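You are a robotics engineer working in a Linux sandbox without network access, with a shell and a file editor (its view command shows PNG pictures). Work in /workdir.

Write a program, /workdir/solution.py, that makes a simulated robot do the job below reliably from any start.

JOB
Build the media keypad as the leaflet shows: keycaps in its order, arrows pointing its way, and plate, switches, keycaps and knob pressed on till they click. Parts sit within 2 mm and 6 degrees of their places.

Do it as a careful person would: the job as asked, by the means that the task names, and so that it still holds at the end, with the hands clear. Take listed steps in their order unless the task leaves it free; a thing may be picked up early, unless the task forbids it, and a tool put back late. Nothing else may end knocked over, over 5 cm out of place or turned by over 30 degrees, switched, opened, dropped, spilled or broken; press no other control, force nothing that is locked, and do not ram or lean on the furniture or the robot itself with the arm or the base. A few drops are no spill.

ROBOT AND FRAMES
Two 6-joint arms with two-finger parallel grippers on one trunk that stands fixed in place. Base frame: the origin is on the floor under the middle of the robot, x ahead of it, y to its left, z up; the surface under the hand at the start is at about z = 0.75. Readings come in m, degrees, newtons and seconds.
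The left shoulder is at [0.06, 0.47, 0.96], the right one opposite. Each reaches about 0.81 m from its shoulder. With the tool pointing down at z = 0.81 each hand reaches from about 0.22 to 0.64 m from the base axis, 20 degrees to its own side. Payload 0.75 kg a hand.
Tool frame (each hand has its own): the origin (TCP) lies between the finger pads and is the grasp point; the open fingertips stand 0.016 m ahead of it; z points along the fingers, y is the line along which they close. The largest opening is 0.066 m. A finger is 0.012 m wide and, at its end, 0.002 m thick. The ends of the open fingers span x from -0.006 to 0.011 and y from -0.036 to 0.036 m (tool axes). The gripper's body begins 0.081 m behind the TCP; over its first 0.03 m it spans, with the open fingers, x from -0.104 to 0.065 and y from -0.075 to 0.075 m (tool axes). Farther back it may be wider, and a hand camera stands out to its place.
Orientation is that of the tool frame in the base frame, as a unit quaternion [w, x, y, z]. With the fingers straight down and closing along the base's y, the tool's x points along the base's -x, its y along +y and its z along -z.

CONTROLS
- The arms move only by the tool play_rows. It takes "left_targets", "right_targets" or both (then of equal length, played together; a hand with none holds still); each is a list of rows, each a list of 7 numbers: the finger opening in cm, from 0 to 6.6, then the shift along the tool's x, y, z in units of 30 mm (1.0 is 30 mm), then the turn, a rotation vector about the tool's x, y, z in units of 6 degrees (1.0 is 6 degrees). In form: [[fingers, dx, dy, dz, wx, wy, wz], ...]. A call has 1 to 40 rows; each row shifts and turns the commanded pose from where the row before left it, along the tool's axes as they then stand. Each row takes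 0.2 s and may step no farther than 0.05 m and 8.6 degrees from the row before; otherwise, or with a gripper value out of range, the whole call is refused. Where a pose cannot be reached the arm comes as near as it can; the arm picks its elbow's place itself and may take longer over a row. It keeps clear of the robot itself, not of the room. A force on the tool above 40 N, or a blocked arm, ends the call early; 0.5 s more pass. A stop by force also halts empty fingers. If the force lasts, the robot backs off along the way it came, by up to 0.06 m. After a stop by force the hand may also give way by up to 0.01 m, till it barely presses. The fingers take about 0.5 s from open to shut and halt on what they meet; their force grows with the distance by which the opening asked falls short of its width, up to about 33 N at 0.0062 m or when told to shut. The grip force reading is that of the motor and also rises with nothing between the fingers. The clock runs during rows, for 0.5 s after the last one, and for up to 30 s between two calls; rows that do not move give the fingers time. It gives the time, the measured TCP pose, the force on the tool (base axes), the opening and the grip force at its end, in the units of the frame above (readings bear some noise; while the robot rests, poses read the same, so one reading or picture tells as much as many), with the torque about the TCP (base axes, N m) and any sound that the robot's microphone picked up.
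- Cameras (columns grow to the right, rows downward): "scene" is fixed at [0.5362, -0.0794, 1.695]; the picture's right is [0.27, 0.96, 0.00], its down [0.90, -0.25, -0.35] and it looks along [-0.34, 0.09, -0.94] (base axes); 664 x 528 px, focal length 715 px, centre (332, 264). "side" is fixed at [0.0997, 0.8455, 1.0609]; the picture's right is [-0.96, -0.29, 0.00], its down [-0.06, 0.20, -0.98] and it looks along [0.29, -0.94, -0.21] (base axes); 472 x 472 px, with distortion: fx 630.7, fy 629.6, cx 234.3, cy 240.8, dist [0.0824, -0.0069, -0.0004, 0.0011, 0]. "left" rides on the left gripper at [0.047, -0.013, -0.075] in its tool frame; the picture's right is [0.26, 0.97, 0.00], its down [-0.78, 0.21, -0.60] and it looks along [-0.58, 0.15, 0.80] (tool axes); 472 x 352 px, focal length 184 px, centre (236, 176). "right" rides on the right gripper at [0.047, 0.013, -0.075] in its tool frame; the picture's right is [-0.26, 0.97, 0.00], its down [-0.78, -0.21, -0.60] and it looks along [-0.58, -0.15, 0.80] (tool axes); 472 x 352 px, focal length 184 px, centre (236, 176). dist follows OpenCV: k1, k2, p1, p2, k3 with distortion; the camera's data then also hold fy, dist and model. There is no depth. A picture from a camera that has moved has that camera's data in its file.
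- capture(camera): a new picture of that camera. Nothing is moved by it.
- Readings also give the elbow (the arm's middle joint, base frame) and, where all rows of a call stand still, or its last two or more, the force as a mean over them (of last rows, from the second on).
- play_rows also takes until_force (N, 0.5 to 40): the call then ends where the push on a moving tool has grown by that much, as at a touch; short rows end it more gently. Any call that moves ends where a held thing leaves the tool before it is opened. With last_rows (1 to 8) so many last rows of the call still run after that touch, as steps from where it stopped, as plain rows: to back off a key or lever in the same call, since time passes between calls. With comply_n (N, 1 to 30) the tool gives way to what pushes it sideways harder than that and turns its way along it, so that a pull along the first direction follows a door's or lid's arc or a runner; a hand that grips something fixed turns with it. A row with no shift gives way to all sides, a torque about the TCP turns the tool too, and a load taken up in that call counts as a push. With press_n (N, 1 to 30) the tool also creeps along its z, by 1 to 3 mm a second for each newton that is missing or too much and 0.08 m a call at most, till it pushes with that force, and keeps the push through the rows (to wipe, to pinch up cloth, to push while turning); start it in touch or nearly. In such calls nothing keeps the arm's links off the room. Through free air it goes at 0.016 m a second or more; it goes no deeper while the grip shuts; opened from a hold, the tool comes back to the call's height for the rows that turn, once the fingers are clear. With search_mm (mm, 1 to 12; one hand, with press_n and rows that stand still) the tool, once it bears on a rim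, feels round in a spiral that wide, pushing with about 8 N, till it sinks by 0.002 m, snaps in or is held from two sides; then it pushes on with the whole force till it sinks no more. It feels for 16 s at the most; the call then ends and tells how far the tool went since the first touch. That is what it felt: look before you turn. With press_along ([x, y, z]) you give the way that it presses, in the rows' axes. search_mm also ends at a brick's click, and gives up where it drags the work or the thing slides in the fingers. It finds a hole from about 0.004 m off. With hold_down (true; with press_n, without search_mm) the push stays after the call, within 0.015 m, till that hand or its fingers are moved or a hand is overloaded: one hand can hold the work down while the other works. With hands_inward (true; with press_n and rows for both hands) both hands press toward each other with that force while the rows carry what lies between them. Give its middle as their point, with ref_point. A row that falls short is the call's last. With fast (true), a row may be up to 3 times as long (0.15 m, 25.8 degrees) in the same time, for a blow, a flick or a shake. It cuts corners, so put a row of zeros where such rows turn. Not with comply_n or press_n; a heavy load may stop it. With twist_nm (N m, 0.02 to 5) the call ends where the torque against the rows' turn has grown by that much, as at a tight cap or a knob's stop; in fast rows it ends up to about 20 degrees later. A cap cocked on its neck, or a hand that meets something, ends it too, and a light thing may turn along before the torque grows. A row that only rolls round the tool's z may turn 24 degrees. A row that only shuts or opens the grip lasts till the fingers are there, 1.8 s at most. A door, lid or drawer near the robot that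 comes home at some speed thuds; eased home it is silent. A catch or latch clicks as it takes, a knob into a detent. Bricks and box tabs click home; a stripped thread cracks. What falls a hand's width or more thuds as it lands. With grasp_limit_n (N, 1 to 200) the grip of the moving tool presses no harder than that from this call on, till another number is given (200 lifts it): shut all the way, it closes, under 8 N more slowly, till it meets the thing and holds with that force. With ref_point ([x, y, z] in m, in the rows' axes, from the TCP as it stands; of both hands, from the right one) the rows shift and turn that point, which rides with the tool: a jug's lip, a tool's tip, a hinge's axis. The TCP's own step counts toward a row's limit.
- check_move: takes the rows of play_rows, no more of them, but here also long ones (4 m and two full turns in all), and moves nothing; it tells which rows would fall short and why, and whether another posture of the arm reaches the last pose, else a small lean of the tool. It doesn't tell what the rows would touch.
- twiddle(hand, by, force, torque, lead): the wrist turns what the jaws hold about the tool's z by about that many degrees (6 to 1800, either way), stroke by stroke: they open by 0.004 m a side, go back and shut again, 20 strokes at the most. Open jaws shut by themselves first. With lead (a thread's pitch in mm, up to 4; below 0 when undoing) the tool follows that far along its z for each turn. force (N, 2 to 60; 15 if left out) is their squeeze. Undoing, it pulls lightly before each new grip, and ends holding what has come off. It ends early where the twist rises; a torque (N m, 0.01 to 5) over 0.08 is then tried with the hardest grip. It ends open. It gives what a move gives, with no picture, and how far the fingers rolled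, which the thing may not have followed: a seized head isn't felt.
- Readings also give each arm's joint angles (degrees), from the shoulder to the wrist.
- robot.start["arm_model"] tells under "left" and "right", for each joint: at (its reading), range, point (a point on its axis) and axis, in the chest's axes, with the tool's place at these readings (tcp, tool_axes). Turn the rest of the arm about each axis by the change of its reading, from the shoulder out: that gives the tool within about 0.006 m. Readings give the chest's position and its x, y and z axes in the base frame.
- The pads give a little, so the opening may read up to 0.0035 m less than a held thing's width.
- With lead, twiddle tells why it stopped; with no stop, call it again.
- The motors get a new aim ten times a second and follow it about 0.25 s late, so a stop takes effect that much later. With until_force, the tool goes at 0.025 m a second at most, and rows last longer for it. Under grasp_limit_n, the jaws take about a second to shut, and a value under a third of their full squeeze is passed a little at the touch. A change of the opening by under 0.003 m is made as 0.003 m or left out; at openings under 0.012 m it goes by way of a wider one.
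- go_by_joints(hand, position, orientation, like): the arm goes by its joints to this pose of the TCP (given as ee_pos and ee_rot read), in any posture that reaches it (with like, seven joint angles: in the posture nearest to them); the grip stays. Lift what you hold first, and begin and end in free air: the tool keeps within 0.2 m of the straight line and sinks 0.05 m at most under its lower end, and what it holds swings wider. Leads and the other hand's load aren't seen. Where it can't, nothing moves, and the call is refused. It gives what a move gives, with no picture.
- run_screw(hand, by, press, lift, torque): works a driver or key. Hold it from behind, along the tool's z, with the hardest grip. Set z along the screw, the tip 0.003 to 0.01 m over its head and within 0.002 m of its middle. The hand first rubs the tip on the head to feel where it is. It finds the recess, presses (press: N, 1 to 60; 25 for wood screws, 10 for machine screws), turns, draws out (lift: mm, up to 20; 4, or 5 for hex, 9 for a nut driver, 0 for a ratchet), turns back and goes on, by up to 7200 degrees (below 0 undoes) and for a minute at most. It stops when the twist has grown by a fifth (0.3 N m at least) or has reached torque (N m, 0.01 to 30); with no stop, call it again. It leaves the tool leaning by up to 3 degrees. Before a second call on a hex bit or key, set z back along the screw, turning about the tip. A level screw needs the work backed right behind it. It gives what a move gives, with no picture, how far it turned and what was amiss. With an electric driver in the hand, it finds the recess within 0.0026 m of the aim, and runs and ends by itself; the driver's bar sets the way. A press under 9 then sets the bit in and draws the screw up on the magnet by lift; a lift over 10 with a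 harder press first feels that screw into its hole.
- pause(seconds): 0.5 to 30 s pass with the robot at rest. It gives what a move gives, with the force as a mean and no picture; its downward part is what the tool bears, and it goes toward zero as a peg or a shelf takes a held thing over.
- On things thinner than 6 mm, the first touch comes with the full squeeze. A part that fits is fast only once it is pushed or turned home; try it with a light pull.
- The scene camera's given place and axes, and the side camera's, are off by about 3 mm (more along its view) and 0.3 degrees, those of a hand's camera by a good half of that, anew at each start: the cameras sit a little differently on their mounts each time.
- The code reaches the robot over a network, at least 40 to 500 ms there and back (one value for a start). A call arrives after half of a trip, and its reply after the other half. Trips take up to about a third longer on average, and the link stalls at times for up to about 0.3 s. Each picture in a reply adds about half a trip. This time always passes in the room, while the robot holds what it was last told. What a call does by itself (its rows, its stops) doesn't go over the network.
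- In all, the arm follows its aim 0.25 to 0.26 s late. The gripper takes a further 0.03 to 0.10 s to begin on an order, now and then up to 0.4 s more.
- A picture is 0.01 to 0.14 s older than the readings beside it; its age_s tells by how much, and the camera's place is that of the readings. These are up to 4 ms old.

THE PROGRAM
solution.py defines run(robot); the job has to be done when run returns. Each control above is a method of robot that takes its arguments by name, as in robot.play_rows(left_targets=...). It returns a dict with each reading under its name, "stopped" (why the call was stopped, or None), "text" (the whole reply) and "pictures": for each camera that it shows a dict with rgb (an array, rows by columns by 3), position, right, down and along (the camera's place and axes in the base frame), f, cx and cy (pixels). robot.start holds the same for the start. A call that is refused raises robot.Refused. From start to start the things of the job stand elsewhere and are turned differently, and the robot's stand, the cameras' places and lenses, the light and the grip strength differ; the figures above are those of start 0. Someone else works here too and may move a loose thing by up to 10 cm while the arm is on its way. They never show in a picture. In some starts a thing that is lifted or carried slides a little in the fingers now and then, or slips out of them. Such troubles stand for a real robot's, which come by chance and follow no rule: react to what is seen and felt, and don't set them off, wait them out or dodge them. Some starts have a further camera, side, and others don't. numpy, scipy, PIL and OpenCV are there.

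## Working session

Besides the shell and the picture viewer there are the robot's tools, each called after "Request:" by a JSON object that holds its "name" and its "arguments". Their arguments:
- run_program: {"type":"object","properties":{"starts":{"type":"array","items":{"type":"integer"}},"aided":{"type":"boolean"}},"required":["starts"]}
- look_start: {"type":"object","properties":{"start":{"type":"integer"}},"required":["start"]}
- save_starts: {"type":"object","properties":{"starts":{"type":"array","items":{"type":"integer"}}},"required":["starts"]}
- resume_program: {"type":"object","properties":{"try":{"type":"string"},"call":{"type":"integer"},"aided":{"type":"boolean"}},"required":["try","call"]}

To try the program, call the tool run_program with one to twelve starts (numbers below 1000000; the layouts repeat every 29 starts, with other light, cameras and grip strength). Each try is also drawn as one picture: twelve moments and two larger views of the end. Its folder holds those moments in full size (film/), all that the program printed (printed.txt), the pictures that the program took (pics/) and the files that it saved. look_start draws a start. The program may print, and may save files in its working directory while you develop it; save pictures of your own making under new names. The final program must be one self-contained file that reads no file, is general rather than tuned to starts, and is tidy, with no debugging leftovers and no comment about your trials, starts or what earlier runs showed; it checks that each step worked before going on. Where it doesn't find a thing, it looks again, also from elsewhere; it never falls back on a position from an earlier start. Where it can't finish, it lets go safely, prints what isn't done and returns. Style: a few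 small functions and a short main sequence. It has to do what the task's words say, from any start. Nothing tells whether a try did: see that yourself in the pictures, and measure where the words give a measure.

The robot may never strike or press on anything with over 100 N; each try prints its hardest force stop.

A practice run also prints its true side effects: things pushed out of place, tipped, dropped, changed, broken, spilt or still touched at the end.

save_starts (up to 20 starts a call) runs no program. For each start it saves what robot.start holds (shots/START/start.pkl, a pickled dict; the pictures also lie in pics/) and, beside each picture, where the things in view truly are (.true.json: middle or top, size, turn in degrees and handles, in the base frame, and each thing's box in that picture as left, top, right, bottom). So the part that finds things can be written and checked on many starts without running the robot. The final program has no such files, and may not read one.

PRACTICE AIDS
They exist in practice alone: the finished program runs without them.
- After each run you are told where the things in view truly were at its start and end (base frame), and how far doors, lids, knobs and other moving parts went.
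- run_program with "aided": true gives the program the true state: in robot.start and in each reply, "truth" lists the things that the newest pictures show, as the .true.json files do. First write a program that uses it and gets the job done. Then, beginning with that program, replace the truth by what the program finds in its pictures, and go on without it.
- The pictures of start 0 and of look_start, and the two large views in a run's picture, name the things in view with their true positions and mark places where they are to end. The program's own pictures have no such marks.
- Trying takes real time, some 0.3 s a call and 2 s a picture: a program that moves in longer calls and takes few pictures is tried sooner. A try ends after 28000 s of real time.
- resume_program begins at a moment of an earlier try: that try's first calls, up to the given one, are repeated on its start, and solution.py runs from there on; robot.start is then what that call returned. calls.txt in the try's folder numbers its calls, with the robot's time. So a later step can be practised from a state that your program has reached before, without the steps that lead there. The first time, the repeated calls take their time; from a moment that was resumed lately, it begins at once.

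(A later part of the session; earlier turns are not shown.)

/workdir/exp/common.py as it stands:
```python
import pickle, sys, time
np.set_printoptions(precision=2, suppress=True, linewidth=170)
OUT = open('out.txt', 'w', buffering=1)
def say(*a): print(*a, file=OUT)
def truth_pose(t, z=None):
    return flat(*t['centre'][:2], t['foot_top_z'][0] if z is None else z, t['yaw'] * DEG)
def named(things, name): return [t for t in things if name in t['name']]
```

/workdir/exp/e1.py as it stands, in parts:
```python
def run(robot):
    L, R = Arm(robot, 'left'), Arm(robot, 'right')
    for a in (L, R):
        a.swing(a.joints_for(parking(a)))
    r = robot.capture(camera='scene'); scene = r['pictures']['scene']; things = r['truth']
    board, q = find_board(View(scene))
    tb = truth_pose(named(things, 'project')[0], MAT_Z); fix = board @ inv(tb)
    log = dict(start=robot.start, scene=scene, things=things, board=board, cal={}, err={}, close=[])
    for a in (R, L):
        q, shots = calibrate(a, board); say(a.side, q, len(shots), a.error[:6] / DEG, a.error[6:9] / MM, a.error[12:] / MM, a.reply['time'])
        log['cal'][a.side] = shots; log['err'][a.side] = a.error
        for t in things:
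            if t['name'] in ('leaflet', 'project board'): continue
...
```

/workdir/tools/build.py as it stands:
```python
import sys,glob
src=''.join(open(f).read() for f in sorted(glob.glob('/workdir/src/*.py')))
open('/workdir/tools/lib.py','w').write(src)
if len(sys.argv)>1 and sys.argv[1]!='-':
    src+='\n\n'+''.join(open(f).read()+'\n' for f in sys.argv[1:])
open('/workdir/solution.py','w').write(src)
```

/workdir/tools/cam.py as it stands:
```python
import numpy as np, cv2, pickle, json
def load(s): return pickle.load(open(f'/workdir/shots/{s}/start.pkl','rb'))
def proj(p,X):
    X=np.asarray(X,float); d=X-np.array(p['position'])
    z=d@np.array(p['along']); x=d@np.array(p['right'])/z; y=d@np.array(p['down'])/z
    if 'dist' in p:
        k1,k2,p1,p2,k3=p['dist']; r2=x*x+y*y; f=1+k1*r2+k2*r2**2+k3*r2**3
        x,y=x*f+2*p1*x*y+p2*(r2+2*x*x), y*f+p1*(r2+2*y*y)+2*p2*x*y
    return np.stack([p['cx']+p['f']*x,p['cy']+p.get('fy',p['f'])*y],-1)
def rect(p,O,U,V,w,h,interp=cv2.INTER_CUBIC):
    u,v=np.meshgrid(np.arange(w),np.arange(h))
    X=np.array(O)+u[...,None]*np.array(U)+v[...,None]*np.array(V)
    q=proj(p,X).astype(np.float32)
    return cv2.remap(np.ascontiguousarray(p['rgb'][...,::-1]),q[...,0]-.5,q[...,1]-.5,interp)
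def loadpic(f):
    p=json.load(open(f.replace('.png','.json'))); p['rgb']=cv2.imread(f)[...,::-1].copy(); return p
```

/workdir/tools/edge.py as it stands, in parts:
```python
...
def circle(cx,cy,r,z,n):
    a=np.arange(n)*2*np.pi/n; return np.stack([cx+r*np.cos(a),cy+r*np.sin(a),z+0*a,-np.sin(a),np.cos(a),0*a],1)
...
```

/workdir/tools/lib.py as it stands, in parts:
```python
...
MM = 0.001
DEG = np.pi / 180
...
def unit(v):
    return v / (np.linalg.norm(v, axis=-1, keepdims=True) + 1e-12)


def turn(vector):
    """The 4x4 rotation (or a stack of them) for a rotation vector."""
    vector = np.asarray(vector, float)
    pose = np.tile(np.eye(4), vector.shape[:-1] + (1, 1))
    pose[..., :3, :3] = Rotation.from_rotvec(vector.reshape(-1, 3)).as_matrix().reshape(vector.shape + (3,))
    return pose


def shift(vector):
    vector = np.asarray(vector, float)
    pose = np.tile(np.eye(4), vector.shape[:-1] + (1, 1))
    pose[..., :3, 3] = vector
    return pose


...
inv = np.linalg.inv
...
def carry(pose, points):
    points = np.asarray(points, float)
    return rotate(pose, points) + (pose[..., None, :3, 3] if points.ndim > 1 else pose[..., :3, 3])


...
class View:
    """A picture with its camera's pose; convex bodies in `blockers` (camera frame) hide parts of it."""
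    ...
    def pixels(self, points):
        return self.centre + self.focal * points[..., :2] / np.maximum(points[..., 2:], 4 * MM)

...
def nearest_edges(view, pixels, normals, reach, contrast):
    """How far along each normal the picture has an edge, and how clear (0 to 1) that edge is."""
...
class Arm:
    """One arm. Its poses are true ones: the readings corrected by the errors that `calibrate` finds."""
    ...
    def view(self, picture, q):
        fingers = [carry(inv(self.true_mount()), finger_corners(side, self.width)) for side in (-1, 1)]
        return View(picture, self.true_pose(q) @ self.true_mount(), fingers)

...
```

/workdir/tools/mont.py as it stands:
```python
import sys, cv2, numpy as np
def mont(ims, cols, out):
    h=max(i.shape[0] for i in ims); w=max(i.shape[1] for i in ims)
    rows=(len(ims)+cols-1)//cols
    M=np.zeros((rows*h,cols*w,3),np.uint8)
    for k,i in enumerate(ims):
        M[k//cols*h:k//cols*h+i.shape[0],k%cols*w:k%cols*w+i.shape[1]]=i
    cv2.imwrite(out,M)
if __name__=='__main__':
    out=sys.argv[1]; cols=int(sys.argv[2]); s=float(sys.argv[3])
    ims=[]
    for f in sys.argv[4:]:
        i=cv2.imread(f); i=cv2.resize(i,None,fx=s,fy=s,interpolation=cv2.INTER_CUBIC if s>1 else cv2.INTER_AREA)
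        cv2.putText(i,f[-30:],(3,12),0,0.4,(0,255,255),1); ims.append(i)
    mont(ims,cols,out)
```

Request:
{"name": "run_program", "arguments": {"starts": [21,11,4,17], "aided": true}}

```text
start 21: the program crashed; ended at 5 s after 3 calls; force stops 0; side effects: none; picture: runs/011_start21/film.png
truly, at the start (base frame, m): keypad case middle [0.39, 0.032, 0.774], turned 139.0 degrees; keypad circuit board middle [0.484, 0.207, 0.779], turned -90.0 degrees; switch plate middle [0.394, 0.207, 0.771], turned -90.0 degrees; key switch middle [0.522, -0.212, 0.768], turned -40.0 degrees; key switch middle [0.454, -0.085, 0.768], turned -66.0 degrees; key switch middle [0.346, -0.069, 0.768], turned -150.0 degrees; key switch middle [0.406, -0.147, 0.768], turned 176.0 degrees; key switch middle [0.359, -0.192, 0.768], turned -112.0 degrees; keycap middle [0.538, -0.269, 0.765], turned -36.0 degrees; keycap middle [0.488, -0.195, 0.765], turned -5.0 degrees; keycap middle [0.452, -0.275, 0.765], turned -75.0 degrees; keycap middle [0.404, -0.278, 0.765], turned 106.0 degrees; keycap middle [0.532, -0.17, 0.765], turned -12.0 degrees; knurled knob middle [0.425, -0.209, 0.769], turned -148.0 degrees; project board middle [0.439, 0.012, 0.759], turned -90.0 degrees; leaflet middle [0.668, 0.01, 0.883], turned -90.0 degrees
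truly, at the end (base frame, m): keypad case middle [0.39, 0.032, 0.774], turned 139.0 degrees; keypad circuit board middle [0.484, 0.207, 0.779], turned -90.0 degrees; switch plate middle [0.394, 0.207, 0.771], turned -90.0 degrees; key switch middle [0.522, -0.212, 0.768], turned -40.0 degrees; key switch middle [0.454, -0.085, 0.768], turned -66.0 degrees; key switch middle [0.346, -0.069, 0.768], turned -150.0 degrees; key switch middle [0.406, -0.147, 0.768], turned 176.0 degrees; key switch middle [0.359, -0.192, 0.768], turned -112.0 degrees; keycap middle [0.538, -0.269, 0.765], turned -36.0 degrees; keycap middle [0.488, -0.195, 0.765], turned -5.0 degrees; keycap middle [0.452, -0.275, 0.765], turned -75.0 degrees; keycap middle [0.404, -0.278, 0.765], turned 106.0 degrees; keycap middle [0.532, -0.17, 0.765], turned -12.0 degrees; knurled knob middle [0.425, -0.209, 0.769], turned -148.0 degrees; ruler middle [0.348, 0.492, 0.751], turned -88.0 degrees; power resistor middle [0.429, 0.586, 0.758], turned -86.0 degrees
Traceback (most recent call last):
  File "solution.py", line 432, in run
    tb = truth_pose(named(things, 'project')[0], MAT_Z); fix = board @ inv(tb)
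                    ~~~~~~~~~~~~~~~~~~~~~~~~^^^
IndexError: list index out of range

start 11: the program crashed; ended at 4 s after 3 calls; force stops 0; side effects: none; picture: runs/011_start11/film.png
truly, at the start (base frame, m): keypad case middle [0.395, 0.11, 0.774], turned -90.0 degrees; keypad circuit board middle [0.385, 0.305, 0.779], turned -90.0 degrees; switch plate middle [0.295, 0.305, 0.771], turned -90.0 degrees; key switch middle [0.381, 0.001, 0.768], turned 171.0 degrees; key switch middle [0.345, -0.117, 0.768], turned -145.0 degrees; key switch middle [0.376, -0.158, 0.768], turned 86.0 degrees; key switch middle [0.237, -0.083, 0.768], turned 12.0 degrees; key switch middle [0.28, -0.198, 0.758], turned 12.0 degrees; keycap middle [0.307, 0.051, 0.765], turned -9.0 degrees; keycap middle [0.443, 0.02, 0.765], turned 129.0 degrees; keycap middle [0.461, 0.087, 0.754], turned -179.0 degrees; keycap middle [0.243, 0.072, 0.765], turned -136.0 degrees; keycap middle [0.328, -0.174, 0.765], turned 126.0 degrees; knurled knob middle [0.433, -0.101, 0.769], turned -124.0 degrees; project board middle [0.34, 0.11, 0.759], turned -90.0 degrees; leaflet middle [0.568, 0.11, 0.883], turned -90.0 degrees
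truly, at the end (base frame, m): keypad case middle [0.395, 0.11, 0.774], turned -90.0 degrees; keypad circuit board middle [0.385, 0.305, 0.779], turned -90.0 degrees; switch plate middle [0.295, 0.305, 0.771], turned -90.0 degrees; key switch middle [0.381, 0.001, 0.768], turned 171.0 degrees; key switch middle [0.345, -0.117, 0.768], turned -145.0 degrees; key switch middle [0.376, -0.158, 0.768], turned 86.0 degrees; key switch middle [0.237, -0.083, 0.768], turned 12.0 degrees; key switch middle [0.28, -0.198, 0.758], turned 12.0 degrees; keycap middle [0.307, 0.051, 0.765], turned -9.0 degrees; keycap middle [0.443, 0.02, 0.765], turned 129.0 degrees; keycap middle [0.461, 0.087, 0.754], turned -179.0 degrees; keycap middle [0.243, 0.072, 0.765], turned -136.0 degrees; keycap middle [0.328, -0.174, 0.765], turned 126.0 degrees; knurled knob middle [0.433, -0.101, 0.769], turned -124.0 degrees; steel parts dish middle [0.371, 0.501, 0.771], turned -1.0 degrees; ruler middle [0.248, 0.588, 0.751], turned -91.0 degrees
Traceback (most recent call last):
  File "solution.py", line 432, in run
    tb = truth_pose(named(things, 'project')[0], MAT_Z); fix = board @ inv(tb)
                    ~~~~~~~~~~~~~~~~~~~~~~~~^^^
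IndexError: list index out of range

start 4: the program crashed; ended at 4 s after 3 calls; force stops 0; side effects: none; picture: runs/011_start4/film.png
truly, at the start (base frame, m): keypad case middle [0.408, 0.062, 0.774], turned 32.0 degrees; keypad circuit board middle [0.425, 0.269, 0.779], turned -88.0 degrees; switch plate middle [0.335, 0.265, 0.771], turned -88.0 degrees; key switch middle [0.289, -0.067, 0.768], turned 174.0 degrees; key switch middle [0.312, -0.191, 0.768], turned 168.0 degrees; key switch middle [0.481, -0.1, 0.768], turned 12.0 degrees; key switch middle [0.49, -0.211, 0.768], turned -9.0 degrees; key switch middle [0.498, -0.144, 0.768], turned -90.0 degrees; keycap middle [0.435, -0.038, 0.765], turned 72.0 degrees; keycap middle [0.376, -0.053, 0.765], turned -61.0 degrees; keycap middle [0.417, -0.102, 0.765], turned 46.0 degrees; keycap middle [0.443, -0.247, 0.754], turned 8.0 degrees; keycap middle [0.492, -0.061, 0.765], turned 30.0 degrees; knurled knob middle [0.37, -0.243, 0.76], turned 1.0 degrees; project board middle [0.387, 0.072, 0.759], turned -88.0 degrees; leaflet middle [0.618, 0.06, 0.883], turned -90.0 degrees
truly, at the end (base frame, m): keypad case middle [0.408, 0.062, 0.774], turned 32.0 degrees; keypad circuit board middle [0.425, 0.269, 0.779], turned -88.0 degrees; switch plate middle [0.335, 0.265, 0.771], turned -88.0 degrees; key switch middle [0.289, -0.067, 0.768], turned 174.0 degrees; key switch middle [0.312, -0.191, 0.768], turned 168.0 degrees; key switch middle [0.481, -0.1, 0.768], turned 12.0 degrees; key switch middle [0.49, -0.211, 0.768], turned -9.0 degrees; key switch middle [0.498, -0.144, 0.768], turned -90.0 degrees; keycap middle [0.435, -0.038, 0.765], turned 72.0 degrees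; keycap middle [0.376, -0.053, 0.765], turned -61.0 degrees; keycap middle [0.417, -0.102, 0.765], turned 46.0 degrees; keycap middle [0.443, -0.247, 0.754], turned 8.0 degrees; keycap middle [0.492, -0.061, 0.765], turned 30.0 degrees; knurled knob middle [0.37, -0.243, 0.76], turned 1.0 degrees; ruler middle [0.311, 0.572, 0.751], turned -93.0 degrees; steel parts dish middle [0.43, 0.46, 0.771], turned 0.0 degrees
Traceback (most recent call last):
  File "solution.py", line 432, in run
    tb = truth_pose(named(things, 'project')[0], MAT_Z); fix = board @ inv(tb)
                    ~~~~~~~~~~~~~~~~~~~~~~~~^^^
IndexError: list index out of range

start 17: the program crashed; ended at 4 s after 3 calls; force stops 0; side effects: none; picture: runs/011_start17/film.png
truly, at the start (base frame, m): keypad case middle [0.376, 0.121, 0.774], turned 5.0 degrees; keypad circuit board middle [0.423, 0.26, 0.779], turned -89.0 degrees; switch plate middle [0.333, 0.258, 0.771], turned -89.0 degrees; key switch middle [0.3, -0.131, 0.768], turned -90.0 degrees; key switch middle [0.473, 0.032, 0.768], turned 35.0 degrees; key switch middle [0.313, 0.035, 0.768], turned -15.0 degrees; key switch middle [0.374, -0.013, 0.768], turned 18.0 degrees; key switch middle [0.319, -0.215, 0.768], turned 14.0 degrees; keycap middle [0.386, -0.224, 0.765], turned 72.0 degrees; keycap middle [0.505, -0.196, 0.754], turned -169.0 degrees; keycap middle [0.441, -0.255, 0.754], turned -160.0 degrees; keycap middle [0.428, 0.025, 0.765], turned 16.0 degrees; keycap middle [0.473, -0.225, 0.765], turned -16.0 degrees; knurled knob middle [0.506, -0.111, 0.76], turned -88.0 degrees; project board middle [0.382, 0.064, 0.759], turned -89.0 degrees; leaflet middle [0.618, 0.06, 0.883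], turned -90.0 degrees
truly, at the end (base frame, m): keypad case middle [0.376, 0.121, 0.774], turned 5.0 degrees; keypad circuit board middle [0.423, 0.26, 0.779], turned -89.0 degrees; switch plate middle [0.333, 0.258, 0.771], turned -89.0 degrees; key switch middle [0.3, -0.131, 0.768], turned -90.0 degrees; key switch middle [0.473, 0.032, 0.768], turned 35.0 degrees; key switch middle [0.313, 0.035, 0.768], turned -15.0 degrees; key switch middle [0.374, -0.013, 0.768], turned 18.0 degrees; key switch middle [0.319, -0.215, 0.768], turned 14.0 degrees; keycap middle [0.386, -0.224, 0.765], turned 72.0 degrees; keycap middle [0.505, -0.196, 0.754], turned -169.0 degrees; keycap middle [0.441, -0.255, 0.754], turned -160.0 degrees; keycap middle [0.428, 0.025, 0.765], turned 16.0 degrees; keycap middle [0.473, -0.225, 0.765], turned -16.0 degrees; knurled knob middle [0.506, -0.111, 0.76], turned -88.0 degrees; ruler middle [0.29, 0.562, 0.751], turned -91.0 degrees; steel parts dish middle [0.44, 0.454, 0.771], turned 2.0 degrees
Traceback (most recent call last):
  File "solution.py", line 432, in run
    tb = truth_pose(named(things, 'project')[0], MAT_Z); fix = board @ inv(tb)
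                    ~~~~~~~~~~~~~~~~~~~~~~~~^^^
IndexError: list index out of range
```

```bash
cd /workdir; sed -i "s/things = r\['truth'\]/things = robot.start['truth']/" exp/e1.py; python3 tools/build.py exp/common.py exp/e1.py
```

```text
(no output)
```

Request:
{"name": "run_program", "arguments": {"starts": [21,11,17], "aided": true}}

```text
start 21: the program ran to its end; ended at 259 s after 223 calls; force stops 0; side effects: none; picture: runs/012_start21/film.png
truly, at the start (base frame, m): keypad case middle [0.39, 0.032, 0.774], turned 139.0 degrees; keypad circuit board middle [0.484, 0.207, 0.779], turned -90.0 degrees; switch plate middle [0.394, 0.207, 0.771], turned -90.0 degrees; key switch middle [0.522, -0.212, 0.768], turned -40.0 degrees; key switch middle [0.454, -0.085, 0.768], turned -66.0 degrees; key switch middle [0.346, -0.069, 0.768], turned -150.0 degrees; key switch middle [0.406, -0.147, 0.768], turned 176.0 degrees; key switch middle [0.359, -0.192, 0.768], turned -112.0 degrees; keycap middle [0.538, -0.269, 0.765], turned -36.0 degrees; keycap middle [0.488, -0.195, 0.765], turned -5.0 degrees; keycap middle [0.452, -0.275, 0.765], turned -75.0 degrees; keycap middle [0.404, -0.278, 0.765], turned 106.0 degrees; keycap middle [0.532, -0.17, 0.765], turned -12.0 degrees; knurled knob middle [0.425, -0.209, 0.769], turned -148.0 degrees; project board middle [0.439, 0.012, 0.759], turned -90.0 degrees; leaflet middle [0.668, 0.01, 0.883], turned -90.0 degrees
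truly, at the end (base frame, m): keypad case middle [0.39, 0.032, 0.774], turned 139.0 degrees; keypad circuit board middle [0.484, 0.207, 0.779], turned -90.0 degrees; switch plate middle [0.394, 0.207, 0.771], turned -90.0 degrees; key switch middle [0.522, -0.212, 0.768], turned -40.0 degrees; key switch middle [0.454, -0.085, 0.768], turned -66.0 degrees; key switch middle [0.346, -0.069, 0.768], turned -150.0 degrees; key switch middle [0.406, -0.147, 0.768], turned 176.0 degrees; key switch middle [0.359, -0.192, 0.768], turned -112.0 degrees; keycap middle [0.538, -0.269, 0.765], turned -36.0 degrees; keycap middle [0.511, -0.13, 0.765], turned -4.0 degrees; keycap middle [0.452, -0.275, 0.765], turned -75.0 degrees; keycap middle [0.404, -0.278, 0.765], turned 106.0 degrees; keycap middle [0.532, -0.17, 0.765], turned -12.0 degrees; knurled knob middle [0.425, -0.209, 0.769], turned -148.0 degrees; ruler middle [0.348, 0.492, 0.751], turned -88.0 degrees; power resistor middle [0.429, 0.586, 0.758], turned -86.0 degrees

start 11: the program ran to its end; ended at 174 s after 202 calls; force stops 0; side effects: none; picture: runs/012_start11/film.png
truly, at the start (base frame, m): keypad case middle [0.395, 0.11, 0.774], turned -90.0 degrees; keypad circuit board middle [0.385, 0.305, 0.779], turned -90.0 degrees; switch plate middle [0.295, 0.305, 0.771], turned -90.0 degrees; key switch middle [0.381, 0.001, 0.768], turned 171.0 degrees; key switch middle [0.345, -0.117, 0.768], turned -145.0 degrees; key switch middle [0.376, -0.158, 0.768], turned 86.0 degrees; key switch middle [0.237, -0.083, 0.768], turned 12.0 degrees; key switch middle [0.28, -0.198, 0.758], turned 12.0 degrees; keycap middle [0.307, 0.051, 0.765], turned -9.0 degrees; keycap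 middle [0.443, 0.02, 0.765], turned 129.0 degrees; keycap middle [0.461, 0.087, 0.754], turned -179.0 degrees; keycap middle [0.243, 0.072, 0.765], turned -136.0 degrees; keycap middle [0.328, -0.174, 0.765], turned 126.0 degrees; knurled knob middle [0.433, -0.101, 0.769], turned -124.0 degrees; project board middle [0.34, 0.11, 0.759], turned -90.0 degrees; leaflet middle [0.568, 0.11, 0.883], turned -90.0 degrees
truly, at the end (base frame, m): keypad case middle [0.395, 0.11, 0.774], turned -90.0 degrees; keypad circuit board middle [0.385, 0.305, 0.779], turned -90.0 degrees; switch plate middle [0.295, 0.305, 0.771], turned -90.0 degrees; key switch middle [0.381, 0.001, 0.768], turned 171.0 degrees; key switch middle [0.345, -0.117, 0.768], turned -145.0 degrees; key switch middle [0.376, -0.158, 0.768], turned 86.0 degrees; key switch middle [0.237, -0.083, 0.768], turned 12.0 degrees; key switch middle [0.28, -0.198, 0.758], turned 12.0 degrees; keycap middle [0.307, 0.051, 0.765], turned -9.0 degrees; keycap middle [0.443, 0.02, 0.765], turned 129.0 degrees; keycap middle [0.461, 0.087, 0.754], turned -179.0 degrees; keycap middle [0.243, 0.072, 0.765], turned -136.0 degrees; keycap middle [0.328, -0.174, 0.765], turned 126.0 degrees; knurled knob middle [0.433, -0.101, 0.769], turned -124.0 degrees; steel parts dish middle [0.371, 0.501, 0.771], turned -1.0 degrees; ruler middle [0.248, 0.588, 0.751], turned -91.0 degrees

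start 17: the program ran to its end; ended at 198 s after 191 calls; force stops 0; side effects: none; picture: runs/012_start17/film.png
truly, at the start (base frame, m): keypad case middle [0.376, 0.121, 0.774], turned 5.0 degrees; keypad circuit board middle [0.423, 0.26, 0.779], turned -89.0 degrees; switch plate middle [0.333, 0.258, 0.771], turned -89.0 degrees; key switch middle [0.3, -0.131, 0.768], turned -90.0 degrees; key switch middle [0.473, 0.032, 0.768], turned 35.0 degrees; key switch middle [0.313, 0.035, 0.768], turned -15.0 degrees; key switch middle [0.374, -0.013, 0.768], turned 18.0 degrees; key switch middle [0.319, -0.215, 0.768], turned 14.0 degrees; keycap middle [0.386, -0.224, 0.765], turned 72.0 degrees; keycap middle [0.505, -0.196, 0.754], turned -169.0 degrees; keycap middle [0.441, -0.255, 0.754], turned -160.0 degrees; keycap middle [0.428, 0.025, 0.765], turned 16.0 degrees; keycap middle [0.473, -0.225, 0.765], turned -16.0 degrees; knurled knob middle [0.506, -0.111, 0.76], turned -88.0 degrees; project board middle [0.382, 0.064, 0.759], turned -89.0 degrees; leaflet middle [0.618, 0.06, 0.883], turned -90.0 degrees
truly, at the end (base frame, m): keypad case middle [0.376, 0.121, 0.774], turned 5.0 degrees; keypad circuit board middle [0.423, 0.26, 0.779], turned -89.0 degrees; switch plate middle [0.333, 0.258, 0.771], turned -89.0 degrees; key switch middle [0.3, -0.131, 0.768], turned -90.0 degrees; key switch middle [0.473, 0.032, 0.768], turned 35.0 degrees; key switch middle [0.313, 0.035, 0.768], turned -15.0 degrees; key switch middle [0.39, -0.098, 0.768], turned 8.0 degrees; key switch middle [0.319, -0.215, 0.768], turned 14.0 degrees; keycap middle [0.386, -0.224, 0.765], turned 72.0 degrees; keycap middle [0.505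, -0.196, 0.754], turned -169.0 degrees; keycap middle [0.441, -0.255, 0.754], turned -160.0 degrees; keycap middle [0.428, 0.025, 0.765], turned 16.0 degrees; keycap middle [0.473, -0.225, 0.765], turned -16.0 degrees; knurled knob middle [0.506, -0.111, 0.76], turned -88.0 degrees; ruler middle [0.29, 0.562, 0.751], turned -91.0 degrees; steel parts dish middle [0.44, 0.454, 0.771], turned 2.0 degrees
```

```bash
cd /workdir; cat runs/012_start21/out.txt; head -12 runs/012_start11/out.txt; tail -3 runs/012_start11/out.txt;  cat > tools/dv.py <<'E'
from lib import *
import pickle,types,sys,time
from mont import mont
np.set_printoptions(precision=2,suppress=True,linewidth=170)
def arms(log):
    A={}
    for h in ('left','right'):
        A[h]=Arm(types.SimpleNamespace(start=log['start']),h); A[h].error=log['err'][h]
    return A
def bgr(v): return np.ascontiguousarray(v.image[...,::-1].clip(0,255).astype(np.uint8))
def zoom(pic,c,r,size):
    s=size/(2*r); M=np.array([[s,0,-s*(c[0]-.5-r)-.5],[0,s,-s*(c[1]-.5-r)-.5]])
    im=cv2.warpAffine(np.ascontiguousarray(pic[...,::-1]).clip(0,255).astype(np.uint8),M,(size,size),flags=cv2.INTER_CUBIC)
    return im,lambda p:(np.asarray(p)-c+r)*s
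def dots(im,P,col=(255,0,255),r=1):
    for p in P: cv2.circle(im,(int(p[0]*8-4),int(p[1]*8-4)),r*8,col,-1,cv2.LINE_AA,3)
E
cd tools; python3 - <<'E'
from dv import *
log=pickle.load(open('../runs/012_start11/log.pkl','rb')); A=arms(log); ims=[]
for h,t,P,(pic,q) in log['close'][1::2]:
    v=A[h].view(pic,q); im=np.ascontiguousarray(pic['rgb'][...,::-1])
    if t['size'][0]>.1: ims.append(im)
    elif len(ims)<1:
        im[v.open<.5]=im[v.open<.5]//2+np.uint8([0,0,100]); ims.append(im)
mont([cv2.resize(i,None,fx=1.6,fy=1.6,interpolation=cv2.INTER_CUBIC) for i in ims],2,'../tmp/a.png')
E
```

```text
right 0.44544731895438305 10 [-0.72 -0.27 -0.13  1.62  0.2  -2.66] [ 1.15  1.32 -2.35] [-4.43 -2.42 -3.11] 30.4
key switch 0.84 [-2.17 -1.02 -6.93] [-0.19  0.05 -0.32] None 38.9
key switch 0.8 [-1.66 -0.07 -2.83] [-0.28  0.1   0.47] None 46.2
key switch 0.84 [ 0.35 -0.2  -1.19] [ 0.04 -0.6   0.41] None 56.4
key switch 0.8 [-2.06 -1.41 -3.01] [0.82 0.45 1.8 ] None 63.6
key switch 0.84 [ 0.18 -0.15  0.6 ] [ 0.18 -0.15  0.6 ] None 68.4
key switch 0.8 [ 0.63  0.71 -0.41] [-0.27 -0.09  0.38] None 72.5
key switch 0.84 [-0.89 -1.47 -0.11] [-0.11 -0.27  0.59] None 79.9
key switch 0.8 [-0.83 -0.38  0.17] [-0.34 -0.39  0.06] None 82.9
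key switch 0.84 [-0.43  0.79  0.25] [-0.46  0.3   0.34] None 89.7
key switch 0.8 [-0.1   0.59  1.11] [1.23 1.75 1.82] None 97.1
keycap 0.84 [-0.8  -0.06 -1.88] [-0.99  0.15 -0.66] None 107.5
keycap 0.8 [-0.99 -0.14 -0.89] [-0.61  0.06  1.31] None 114.6
keycap 0.84 [ 0.89  0.09 -0.11] [-0.1   0.48  0.5 ] None 125.2
keycap 0.8 [-0.59 -0.67  1.35] [-0.28 -0.46  0.16] None 130.3
keycap 0.84 [1.86 0.21 0.41] [-0.17 -0.75  1.  ] None 140.9
keycap 0.8 [-1.51 -1.45 -0.67] [0.41 0.34 0.27] None 148.0
keycap 0.84 [0.34 0.34 0.34] [0.34 0.34 0.34] None 152.7
keycap 0.8 [0.48 0.   0.32] [0.48 0.   0.32] None 154.7
keycap 0.84 [ 0.74 -1.17 -2.04] [-0.06 -0.08 -0.04] None 164.4
keycap 0.8 [-1.28 -1.15 -1.78] [-0.18  0.75  0.86] None 171.8
knurled knob 0.84 [0.09 1.68 1.17] [-0.3  -0.32  0.56] None 179.3
knurled knob 0.8 [-0.64 -2.06  0.5 ] [-0.32 -0.13 -0.68] None 184.3
[[-0.41 -1.88 -0.99 -0.02 -0.2  -0.47]
 [ 0.37 -0.43 -0.03  0.03  0.08  0.2 ]]
left 0.4090208359339627 10 [ 0.23  0.03  0.02 -1.52  0.64 -0.07] [-0.26  0.85  6.78] [0.45 0.29 6.55] 214.4
keypad case 0.84 [-0.85  1.35 -7.29] [ 0.46  0.15 -0.03] None 222.9
keypad case 0.81 [-0.97  2.03 -3.49] [0.03 0.33 0.1 ] None 226.7
keypad circuit board 0.84 [-0.73 -0.02 -1.29] [-0.04  0.75  0.41] None 237.1
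keypad circuit board 0.81 [ 0.64 -0.    1.13] [ 0.04 -0.09 -0.17] None 243.4
switch plate 0.84 [ 1.46 -1.95  0.87] [-0.54  0.43 -0.11] None 250.3
switch plate 0.81 [ 0.92 -0.43 -0.52] [0.01 0.45 0.69] None 254.1
[[-0.29 -1.88 -0.89 -0.21 -0.13 -0.12]
 [ 0.44 -0.5   0.19  0.15 -0.15  0.17]]
right 0.54012866570806 10 [-0.75  0.31  0.07  1.38 -2.77 -2.18] [-0.48  0.75 -1.47] [-6.57  1.17  0.5 ] 22.9
key switch 0.84 [-1.18  0.06 -3.72] [-0.12 -0.45  0.28] None 27.3
key switch 0.8 [-0.61 -0.89 -1.62] [-0.27  0.31  0.1 ] None 32.3
key switch 0.84 [ 0.32 -1.4  -0.46] [-0.45 -0.11 -0.79] None 39.2
key switch 0.8 [-0.53  0.13 -0.83] [0.24 0.15 0.81] None 42.1
key switch 0.84 [0.39 0.99 0.25] [-0.09  0.19 -0.57] None 46.4
key switch 0.8 [-0.46  0.86 -0.55] [ 0.42 -0.05  0.48] None 49.3
key switch 0.84 [ 0.5  -0.12  0.82] [-0.6  -0.17  0.15] None 54.1
key switch 0.8 [-0.83  0.28  0.61] [-0.76  0.27  1.44] None 59.1
keycap 0.84 [-0.26 -1.51 -0.42] [-0.48 -0.39 -0.85] None 66.4
keycap 0.8 [0.62 1.3  0.35] [-0.4   0.11 -0.29] None 69.1
knurled knob 0.84 [-1.1  -1.49 -2.43] [-0.06  0.11 -0.59] None 73.9
keycap 0.8 [-0.83  1.06 -0.75] [1.63 1.95 0.44] None 170.2
[[-0.38 -1.77 -1.08 -0.06 -0.   -0.23]
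 [ 0.91 -0.26 -0.06  0.1   0.17  0.22]]
```

View /workdir/tmp/a.png

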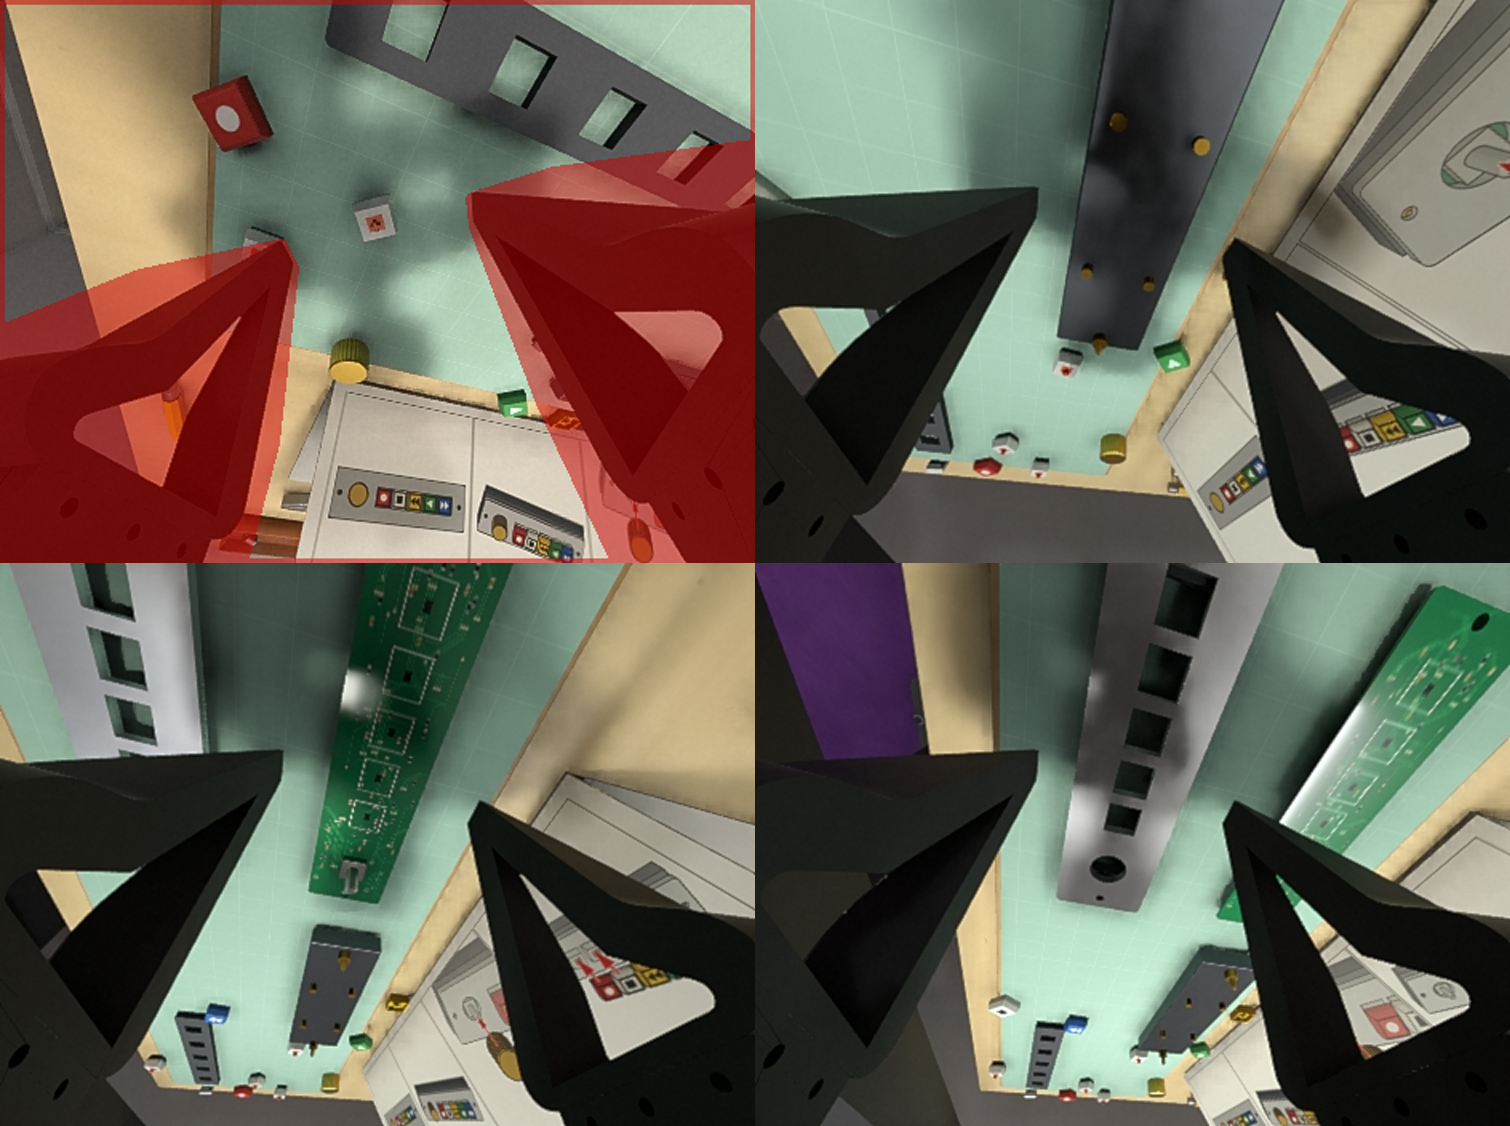

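```bash
cd /workdir/tools; python3 - <<'E'
from dv import *
log=pickle.load(open('../runs/012_start21/log.pkl','rb')); A=arms(log); ims=[]
for h in ('left','right'):
    pic,q=log['cal'][h][8]; 
    im=(255*(pic['rgb']/255.)**.45)
    for side in (-1,1):
        v=A[h].view(pic,q); c=v.pixels(carry(inv(A[h].mount),np.array([[2,side*33,5]])*MM))[0]
        ims.append(zoom(im,c,45,450)[0])
mont(ims,4,'../tmp/a.png')
E
```

```text
(no output)
```

View /workdir/tmp/a.png

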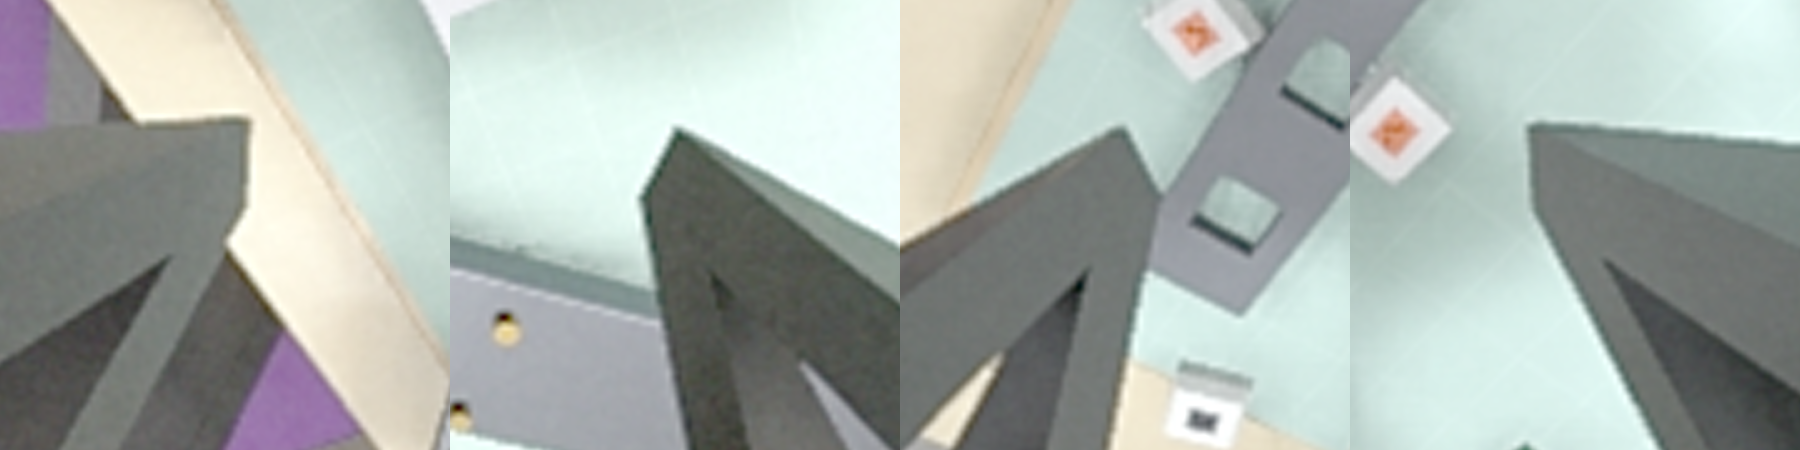

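```bash
cd /workdir/tools; cat > t_fing.py <<'E'
from dv import *
import cam
from scipy.optimize import least_squares
def lines(p,s,w=66):
    xa,xc,zt,t,xb,yb,xd,dy=p
    L=[((xa,t,zt),(xb,yb,-20)),((xa,0,zt),(xc,0,zt)),((xc,0,zt),(xd,0,-20))]
    return [[(np.array(a)+[0,w/2+dy,0])*[1,s,1]*MM for a in l] for l in L]
p=np.array([7,-4,16,1.5,20,20,-15.5,0.]); 
V=[]
for s in range(40):
    d=cam.load(s)
    for h in('left','right'):
        a=Arm(types.SimpleNamespace(start=d),h); V.append((View(d['pictures'][h]),a.mount,a.width*1000))
print(V[0][1],V[1][1],V[2][1],{v[2] for v in V})
X6=np.zeros((len(V),6)); sp=np.r_[[2*MM]*3,[.15*DEG]*3]
def pts(p,w):
    P=[];D=[]
    for s in(-1,1):
        for k,(a,b) in enumerate(lines(p,s,w)):
            u=np.linspace(.2,.8,5) if k==1 else np.linspace(.1,.9,10)
            P.append(a+np.outer(u,b-a)); D.append(np.tile(unit(b-a)*s,(len(u),1)))
    return np.vstack(P),np.vstack(D)
def pix(v,M,x,P): return v.pixels(carry(inv(shift(x[:3])@M@turn(x[3:])),P))
for reach in (12,8,5,3,2,2):
    obs=[]
    for (v,M,w),x in zip(V,X6):
        P,D=pts(p,w); px=pix(v,M,x,P); n=unit(pix(v,M,x,P+D*1e-4)-px)@[[0,1],[-1,0]]
        n*=np.array([1]*10+[-1]*15+[1]*10+[-1]*15)[:,None]*-1
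        o,c=nearest_edges(v,px,n,reach,any_contrast if reach<4 else any_contrast); obs.append((px+o[:,None]*n,n,c))
    H=np.diag([1e-2]*8); g=np.zeros(8); keep=[]; R=[]
    for (v,M,w),x,(q,n,c) in zip(V,X6,obs):
        f=lambda p,x:((pix(v,M,x,pts(p,w)[0])-q)*n).sum(1)
        r=f(p,x); Jp=np.array([(f(p+e*1e-3,x)-r)/1e-3 for e in np.eye(8)]).T; Jx=np.array([(f(p,x+e*sp*1e-3)-r)/1e-3 for e in np.eye(6)]).T
        sg=.25*reach; W=c/(1+(r/(sg*2))**2)**2/sg**2; R.append(r[c>.5])
        Axx=Jx.T*W@Jx+np.eye(6); Axp=Jx.T*W@Jp; bx=Jx.T*W@r+x/sp
        H+=Jp.T*W@Jp-Axp.T@np.linalg.solve(Axx,Axp); g+=Jp.T*W@r-Axp.T@np.linalg.solve(Axx,bx); keep.append((Axx,Axp,bx))
    H[7,7]+=1e6
    dp=-np.linalg.solve(H,g); p=p+dp
    for i,(Axx,Axp,bx) in enumerate(keep): X6[i]-=np.linalg.solve(Axx,bx+Axp@dp)*sp
    print(reach,p,np.median(np.abs(np.concatenate(R))),X6[::2,:3].mean(0)/MM,X6[1::2,:3].mean(0)/MM,X6[:,:3].std(0)/MM)
for s in(0,11,12,21,17): print(s,X6[2*s,:3]/MM,X6[2*s+1,:3]/MM)
print(np.sqrt(np.diag(inv(H))))
E
python3 t_fing.py; grep -hE "^(left|right)" ../runs/012_start{11,21,17}/out.txt
```

```text
[[ 0.26 -0.78 -0.58  0.05]
 [ 0.97  0.21  0.15 -0.01]
 [-0.   -0.6   0.8  -0.08]
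 [ 0.    0.    0.    1.  ]] [[-0.26 -0.77 -0.58  0.05]
 [ 0.97 -0.21 -0.15  0.01]
 [-0.   -0.6   0.8  -0.08]
 [ 0.    0.    0.    1.  ]] [[ 0.26 -0.78 -0.58  0.05]
 [ 0.97  0.21  0.15 -0.01]
 [ 0.   -0.6   0.8  -0.08]
 [ 0.    0.    0.    1.  ]] {65.9, 66.0, 66.10000000000001}
12 [  6.54  -1.23  15.88  10.37  18.09  20.47 -11.34   0.  ] 3.1310984641055626 [-0.08  0.44  0.11] [ 0.07 -0.07 -0.11] [0.65 0.65 0.92]
8 [ 7.1  -1.35 15.92  2.5  15.55 30.68 -8.85  0.  ] 1.716261215484988 [-0.16  0.57  0.35] [ 0.16 -0.21 -0.35] [0.95 1.   1.38]
5 [ 9.32 -1.37 15.88 -8.98 12.93 41.33 -8.23  0.  ] 0.8444836437579141 [-0.19  0.64  0.45] [ 0.19 -0.32 -0.46] [1.14 1.17 1.6 ]
3 [ 11.56  -1.32  15.9  -19.24  10.71  50.72  -8.16   0.  ] 0.5658310502710298 [-0.19  0.7   0.49] [ 0.19 -0.38 -0.5 ] [1.21 1.24 1.72]
2 [ 13.45  -1.27  15.9  -28.09   8.87  59.05  -8.21   0.  ] 0.4235832020588407 [-0.17  0.74  0.49] [ 0.17 -0.4  -0.5 ] [1.24 1.27 1.74]
2 [ 15.66  -1.25  15.87 -37.89   5.26  75.74  -8.22   0.  ] 0.37667450680922143 [-0.16  0.75  0.48] [ 0.16 -0.4  -0.53] [1.28 1.28 1.75]
0 [ 1.07  2.28 -1.85] [ 0.66 -0.59  0.39]
11 [-2.64 -0.02  2.38] [-0.18 -0.01 -0.71]
12 [ 0.28 -1.08 -1.54] [-0.01 -1.14 -2.03]
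21 [-0.5   0.91  1.23] [ 0.68  0.38 -1.53]
17 [-0.04  1.47  0.34] [-0.31  3.62  1.32]
[0.75 0.23 0.23 3.62 0.89 4.35 0.23 0.  ]
right 0.54012866570806 10 [-0.75  0.31  0.07  1.38 -2.77 -2.18] [-0.48  0.75 -1.47] [-6.57  1.17  0.5 ] 22.9
left 0.5016083369788635 10 [ 0.57  0.01  0.06 -2.13  0.5   3.03] [-2.74 -1.26  2.4 ] [5.83 4.48 0.49] 100.6
right 0.44544731895438305 10 [-0.72 -0.27 -0.13  1.62  0.2  -2.66] [ 1.15  1.32 -2.35] [-4.43 -2.42 -3.11] 30.4
left 0.4090208359339627 10 [ 0.23  0.03  0.02 -1.52  0.64 -0.07] [-0.26  0.85  6.78] [0.45 0.29 6.55] 214.4
right 0.4801553153276253 10 [-0.43 -0.02  0.45  1.62 -0.74 -1.34] [-0.24  4.15  1.33] [ 1.72 -9.17  2.17] 26.5
left 0.44787245856092495 10 [-0.66 -0.44  0.83  0.93 -1.79 -1.81] [0.14 0.76 1.97] [ 0.7  -7.24  3.96] 137.6
```

```bash
cd /workdir/tools; sed -i 's/H\[7,7\]+=1e6/H[7,7]+=1e6; H[3,3]+=1e6; H[5,5]+=1e6/; s/^p=np.array.*/p=np.array([8,-1.3,16,1,16,20,-8.2,0.])/; s/for reach in (12,8,5,3,2,2)/for reach in (10,8,6,5,4,3,2,2)/' t_fing.py; cat >> t_fing.py <<'E'
ims=[]
for i in (22,23,42,43):
    v,M,w=V[i]; P,_=pts(p,w); px=pix(v,M,X6[i],P)
    for k in(0,1):
        im,f=zoom(255*(v.image.clip(0)/255)**.5,px[12+25*k],50,400); dots(im,f(px)); ims.append(im)
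mont(ims,4,'../tmp/a.png')
E
python3 t_fing.py | tail -9
```

```text
3 [ 8.58 -1.34 16.25  1.   14.95 20.   -8.17  0.  ] 0.3306612968406665 [-0.15  0.8   1.3 ] [ 0.15 -0.52  0.06] [1.46 1.35 1.74]
2 [ 8.59 -1.29 16.53  1.   15.05 20.   -8.49  0.  ] 0.28638459741653 [-0.16  0.81  1.62] [ 0.16 -0.5   0.34] [1.47 1.39 1.72]
2 [ 8.59 -1.25 16.5   1.   15.05 20.   -8.67  0.  ] 0.23520712554165374 [-0.16  0.75  1.59] [ 0.16 -0.44  0.33] [1.47 1.37 1.72]
0 [ 1.07  2.38 -1.11] [ 0.79 -0.49  0.97]
11 [-2.75  0.    3.  ] [-0.44 -0.09 -0.37]
12 [ 0.16 -1.07 -1.1 ] [-1.82 -2.52  0.9 ]
21 [-0.43  0.89  2.16] [ 0.85  0.52 -0.81]
17 [-0.19  1.54  1.12] [-0.59  3.15  3.01]
[0.23 0.23 0.22 0.   0.24 0.   0.23 0.  ]
```

View /workdir/tmp/a.png

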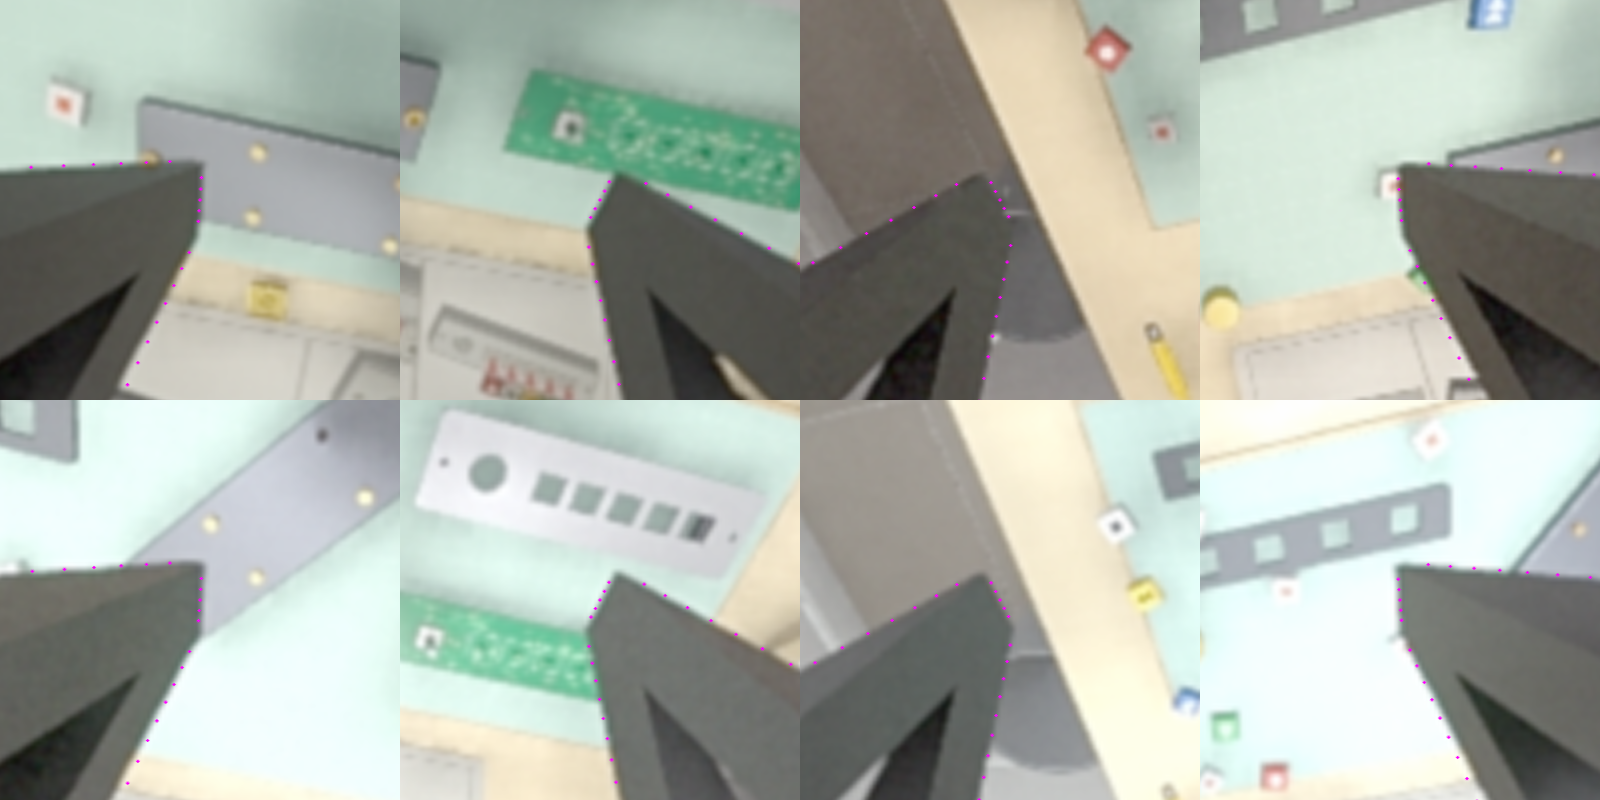

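```bash
cd /workdir/tools; sed -i 's/xd,dy=p/xd,yd=p; dy=0/; s/(xd,0,-20)/(xd,yd,-20)/; s/H\[7,7\]+=1e6; //; s/H\[3,3\]+=1e6; H\[5,5\]+=1e6/H[3,3]+=30; H[5,5]+=3/' t_fing.py;  python3 t_fing.py | tail -10
```

```text
4 [  8.49  -1.49  15.75   1.23  15.28  18.26 -14.15   3.43] 0.10164449363821298 [-0.14  0.35  0.61] [ 0.14 -0.02 -0.56] [1.48 1.28 1.71]
3 [  8.45  -1.5   15.74   1.39  15.37  17.94 -14.11   3.42] 0.09235641360210735 [-0.14  0.35  0.61] [ 0.14 -0.02 -0.56] [1.48 1.29 1.74]
2 [  8.38  -1.49  15.73   1.63  15.49  17.56 -14.08   3.4 ] 0.08561561629070873 [-0.15  0.34  0.61] [ 0.15 -0.02 -0.56] [1.48 1.28 1.75]
2 [  8.32  -1.49  15.72   1.83  15.51  17.44 -14.08   3.41] 0.08039948344122204 [-0.15  0.34  0.6 ] [ 0.15 -0.02 -0.58] [1.48 1.28 1.75]
0 [ 1.13  1.97 -2.08] [ 0.76 -0.12  0.19]
11 [-2.68 -0.51  2.04] [-0.4   0.19 -1.15]
12 [ 0.14 -1.49 -2.16] [-2.21 -2.79  1.38]
21 [-0.35  0.46  0.96] [ 0.91  0.96 -1.96]
17 [-0.14  1.19  0.03] [-0.26  4.25  0.72]
[0.23 0.23 0.22 0.16 0.25 0.34 0.27 0.07]
```

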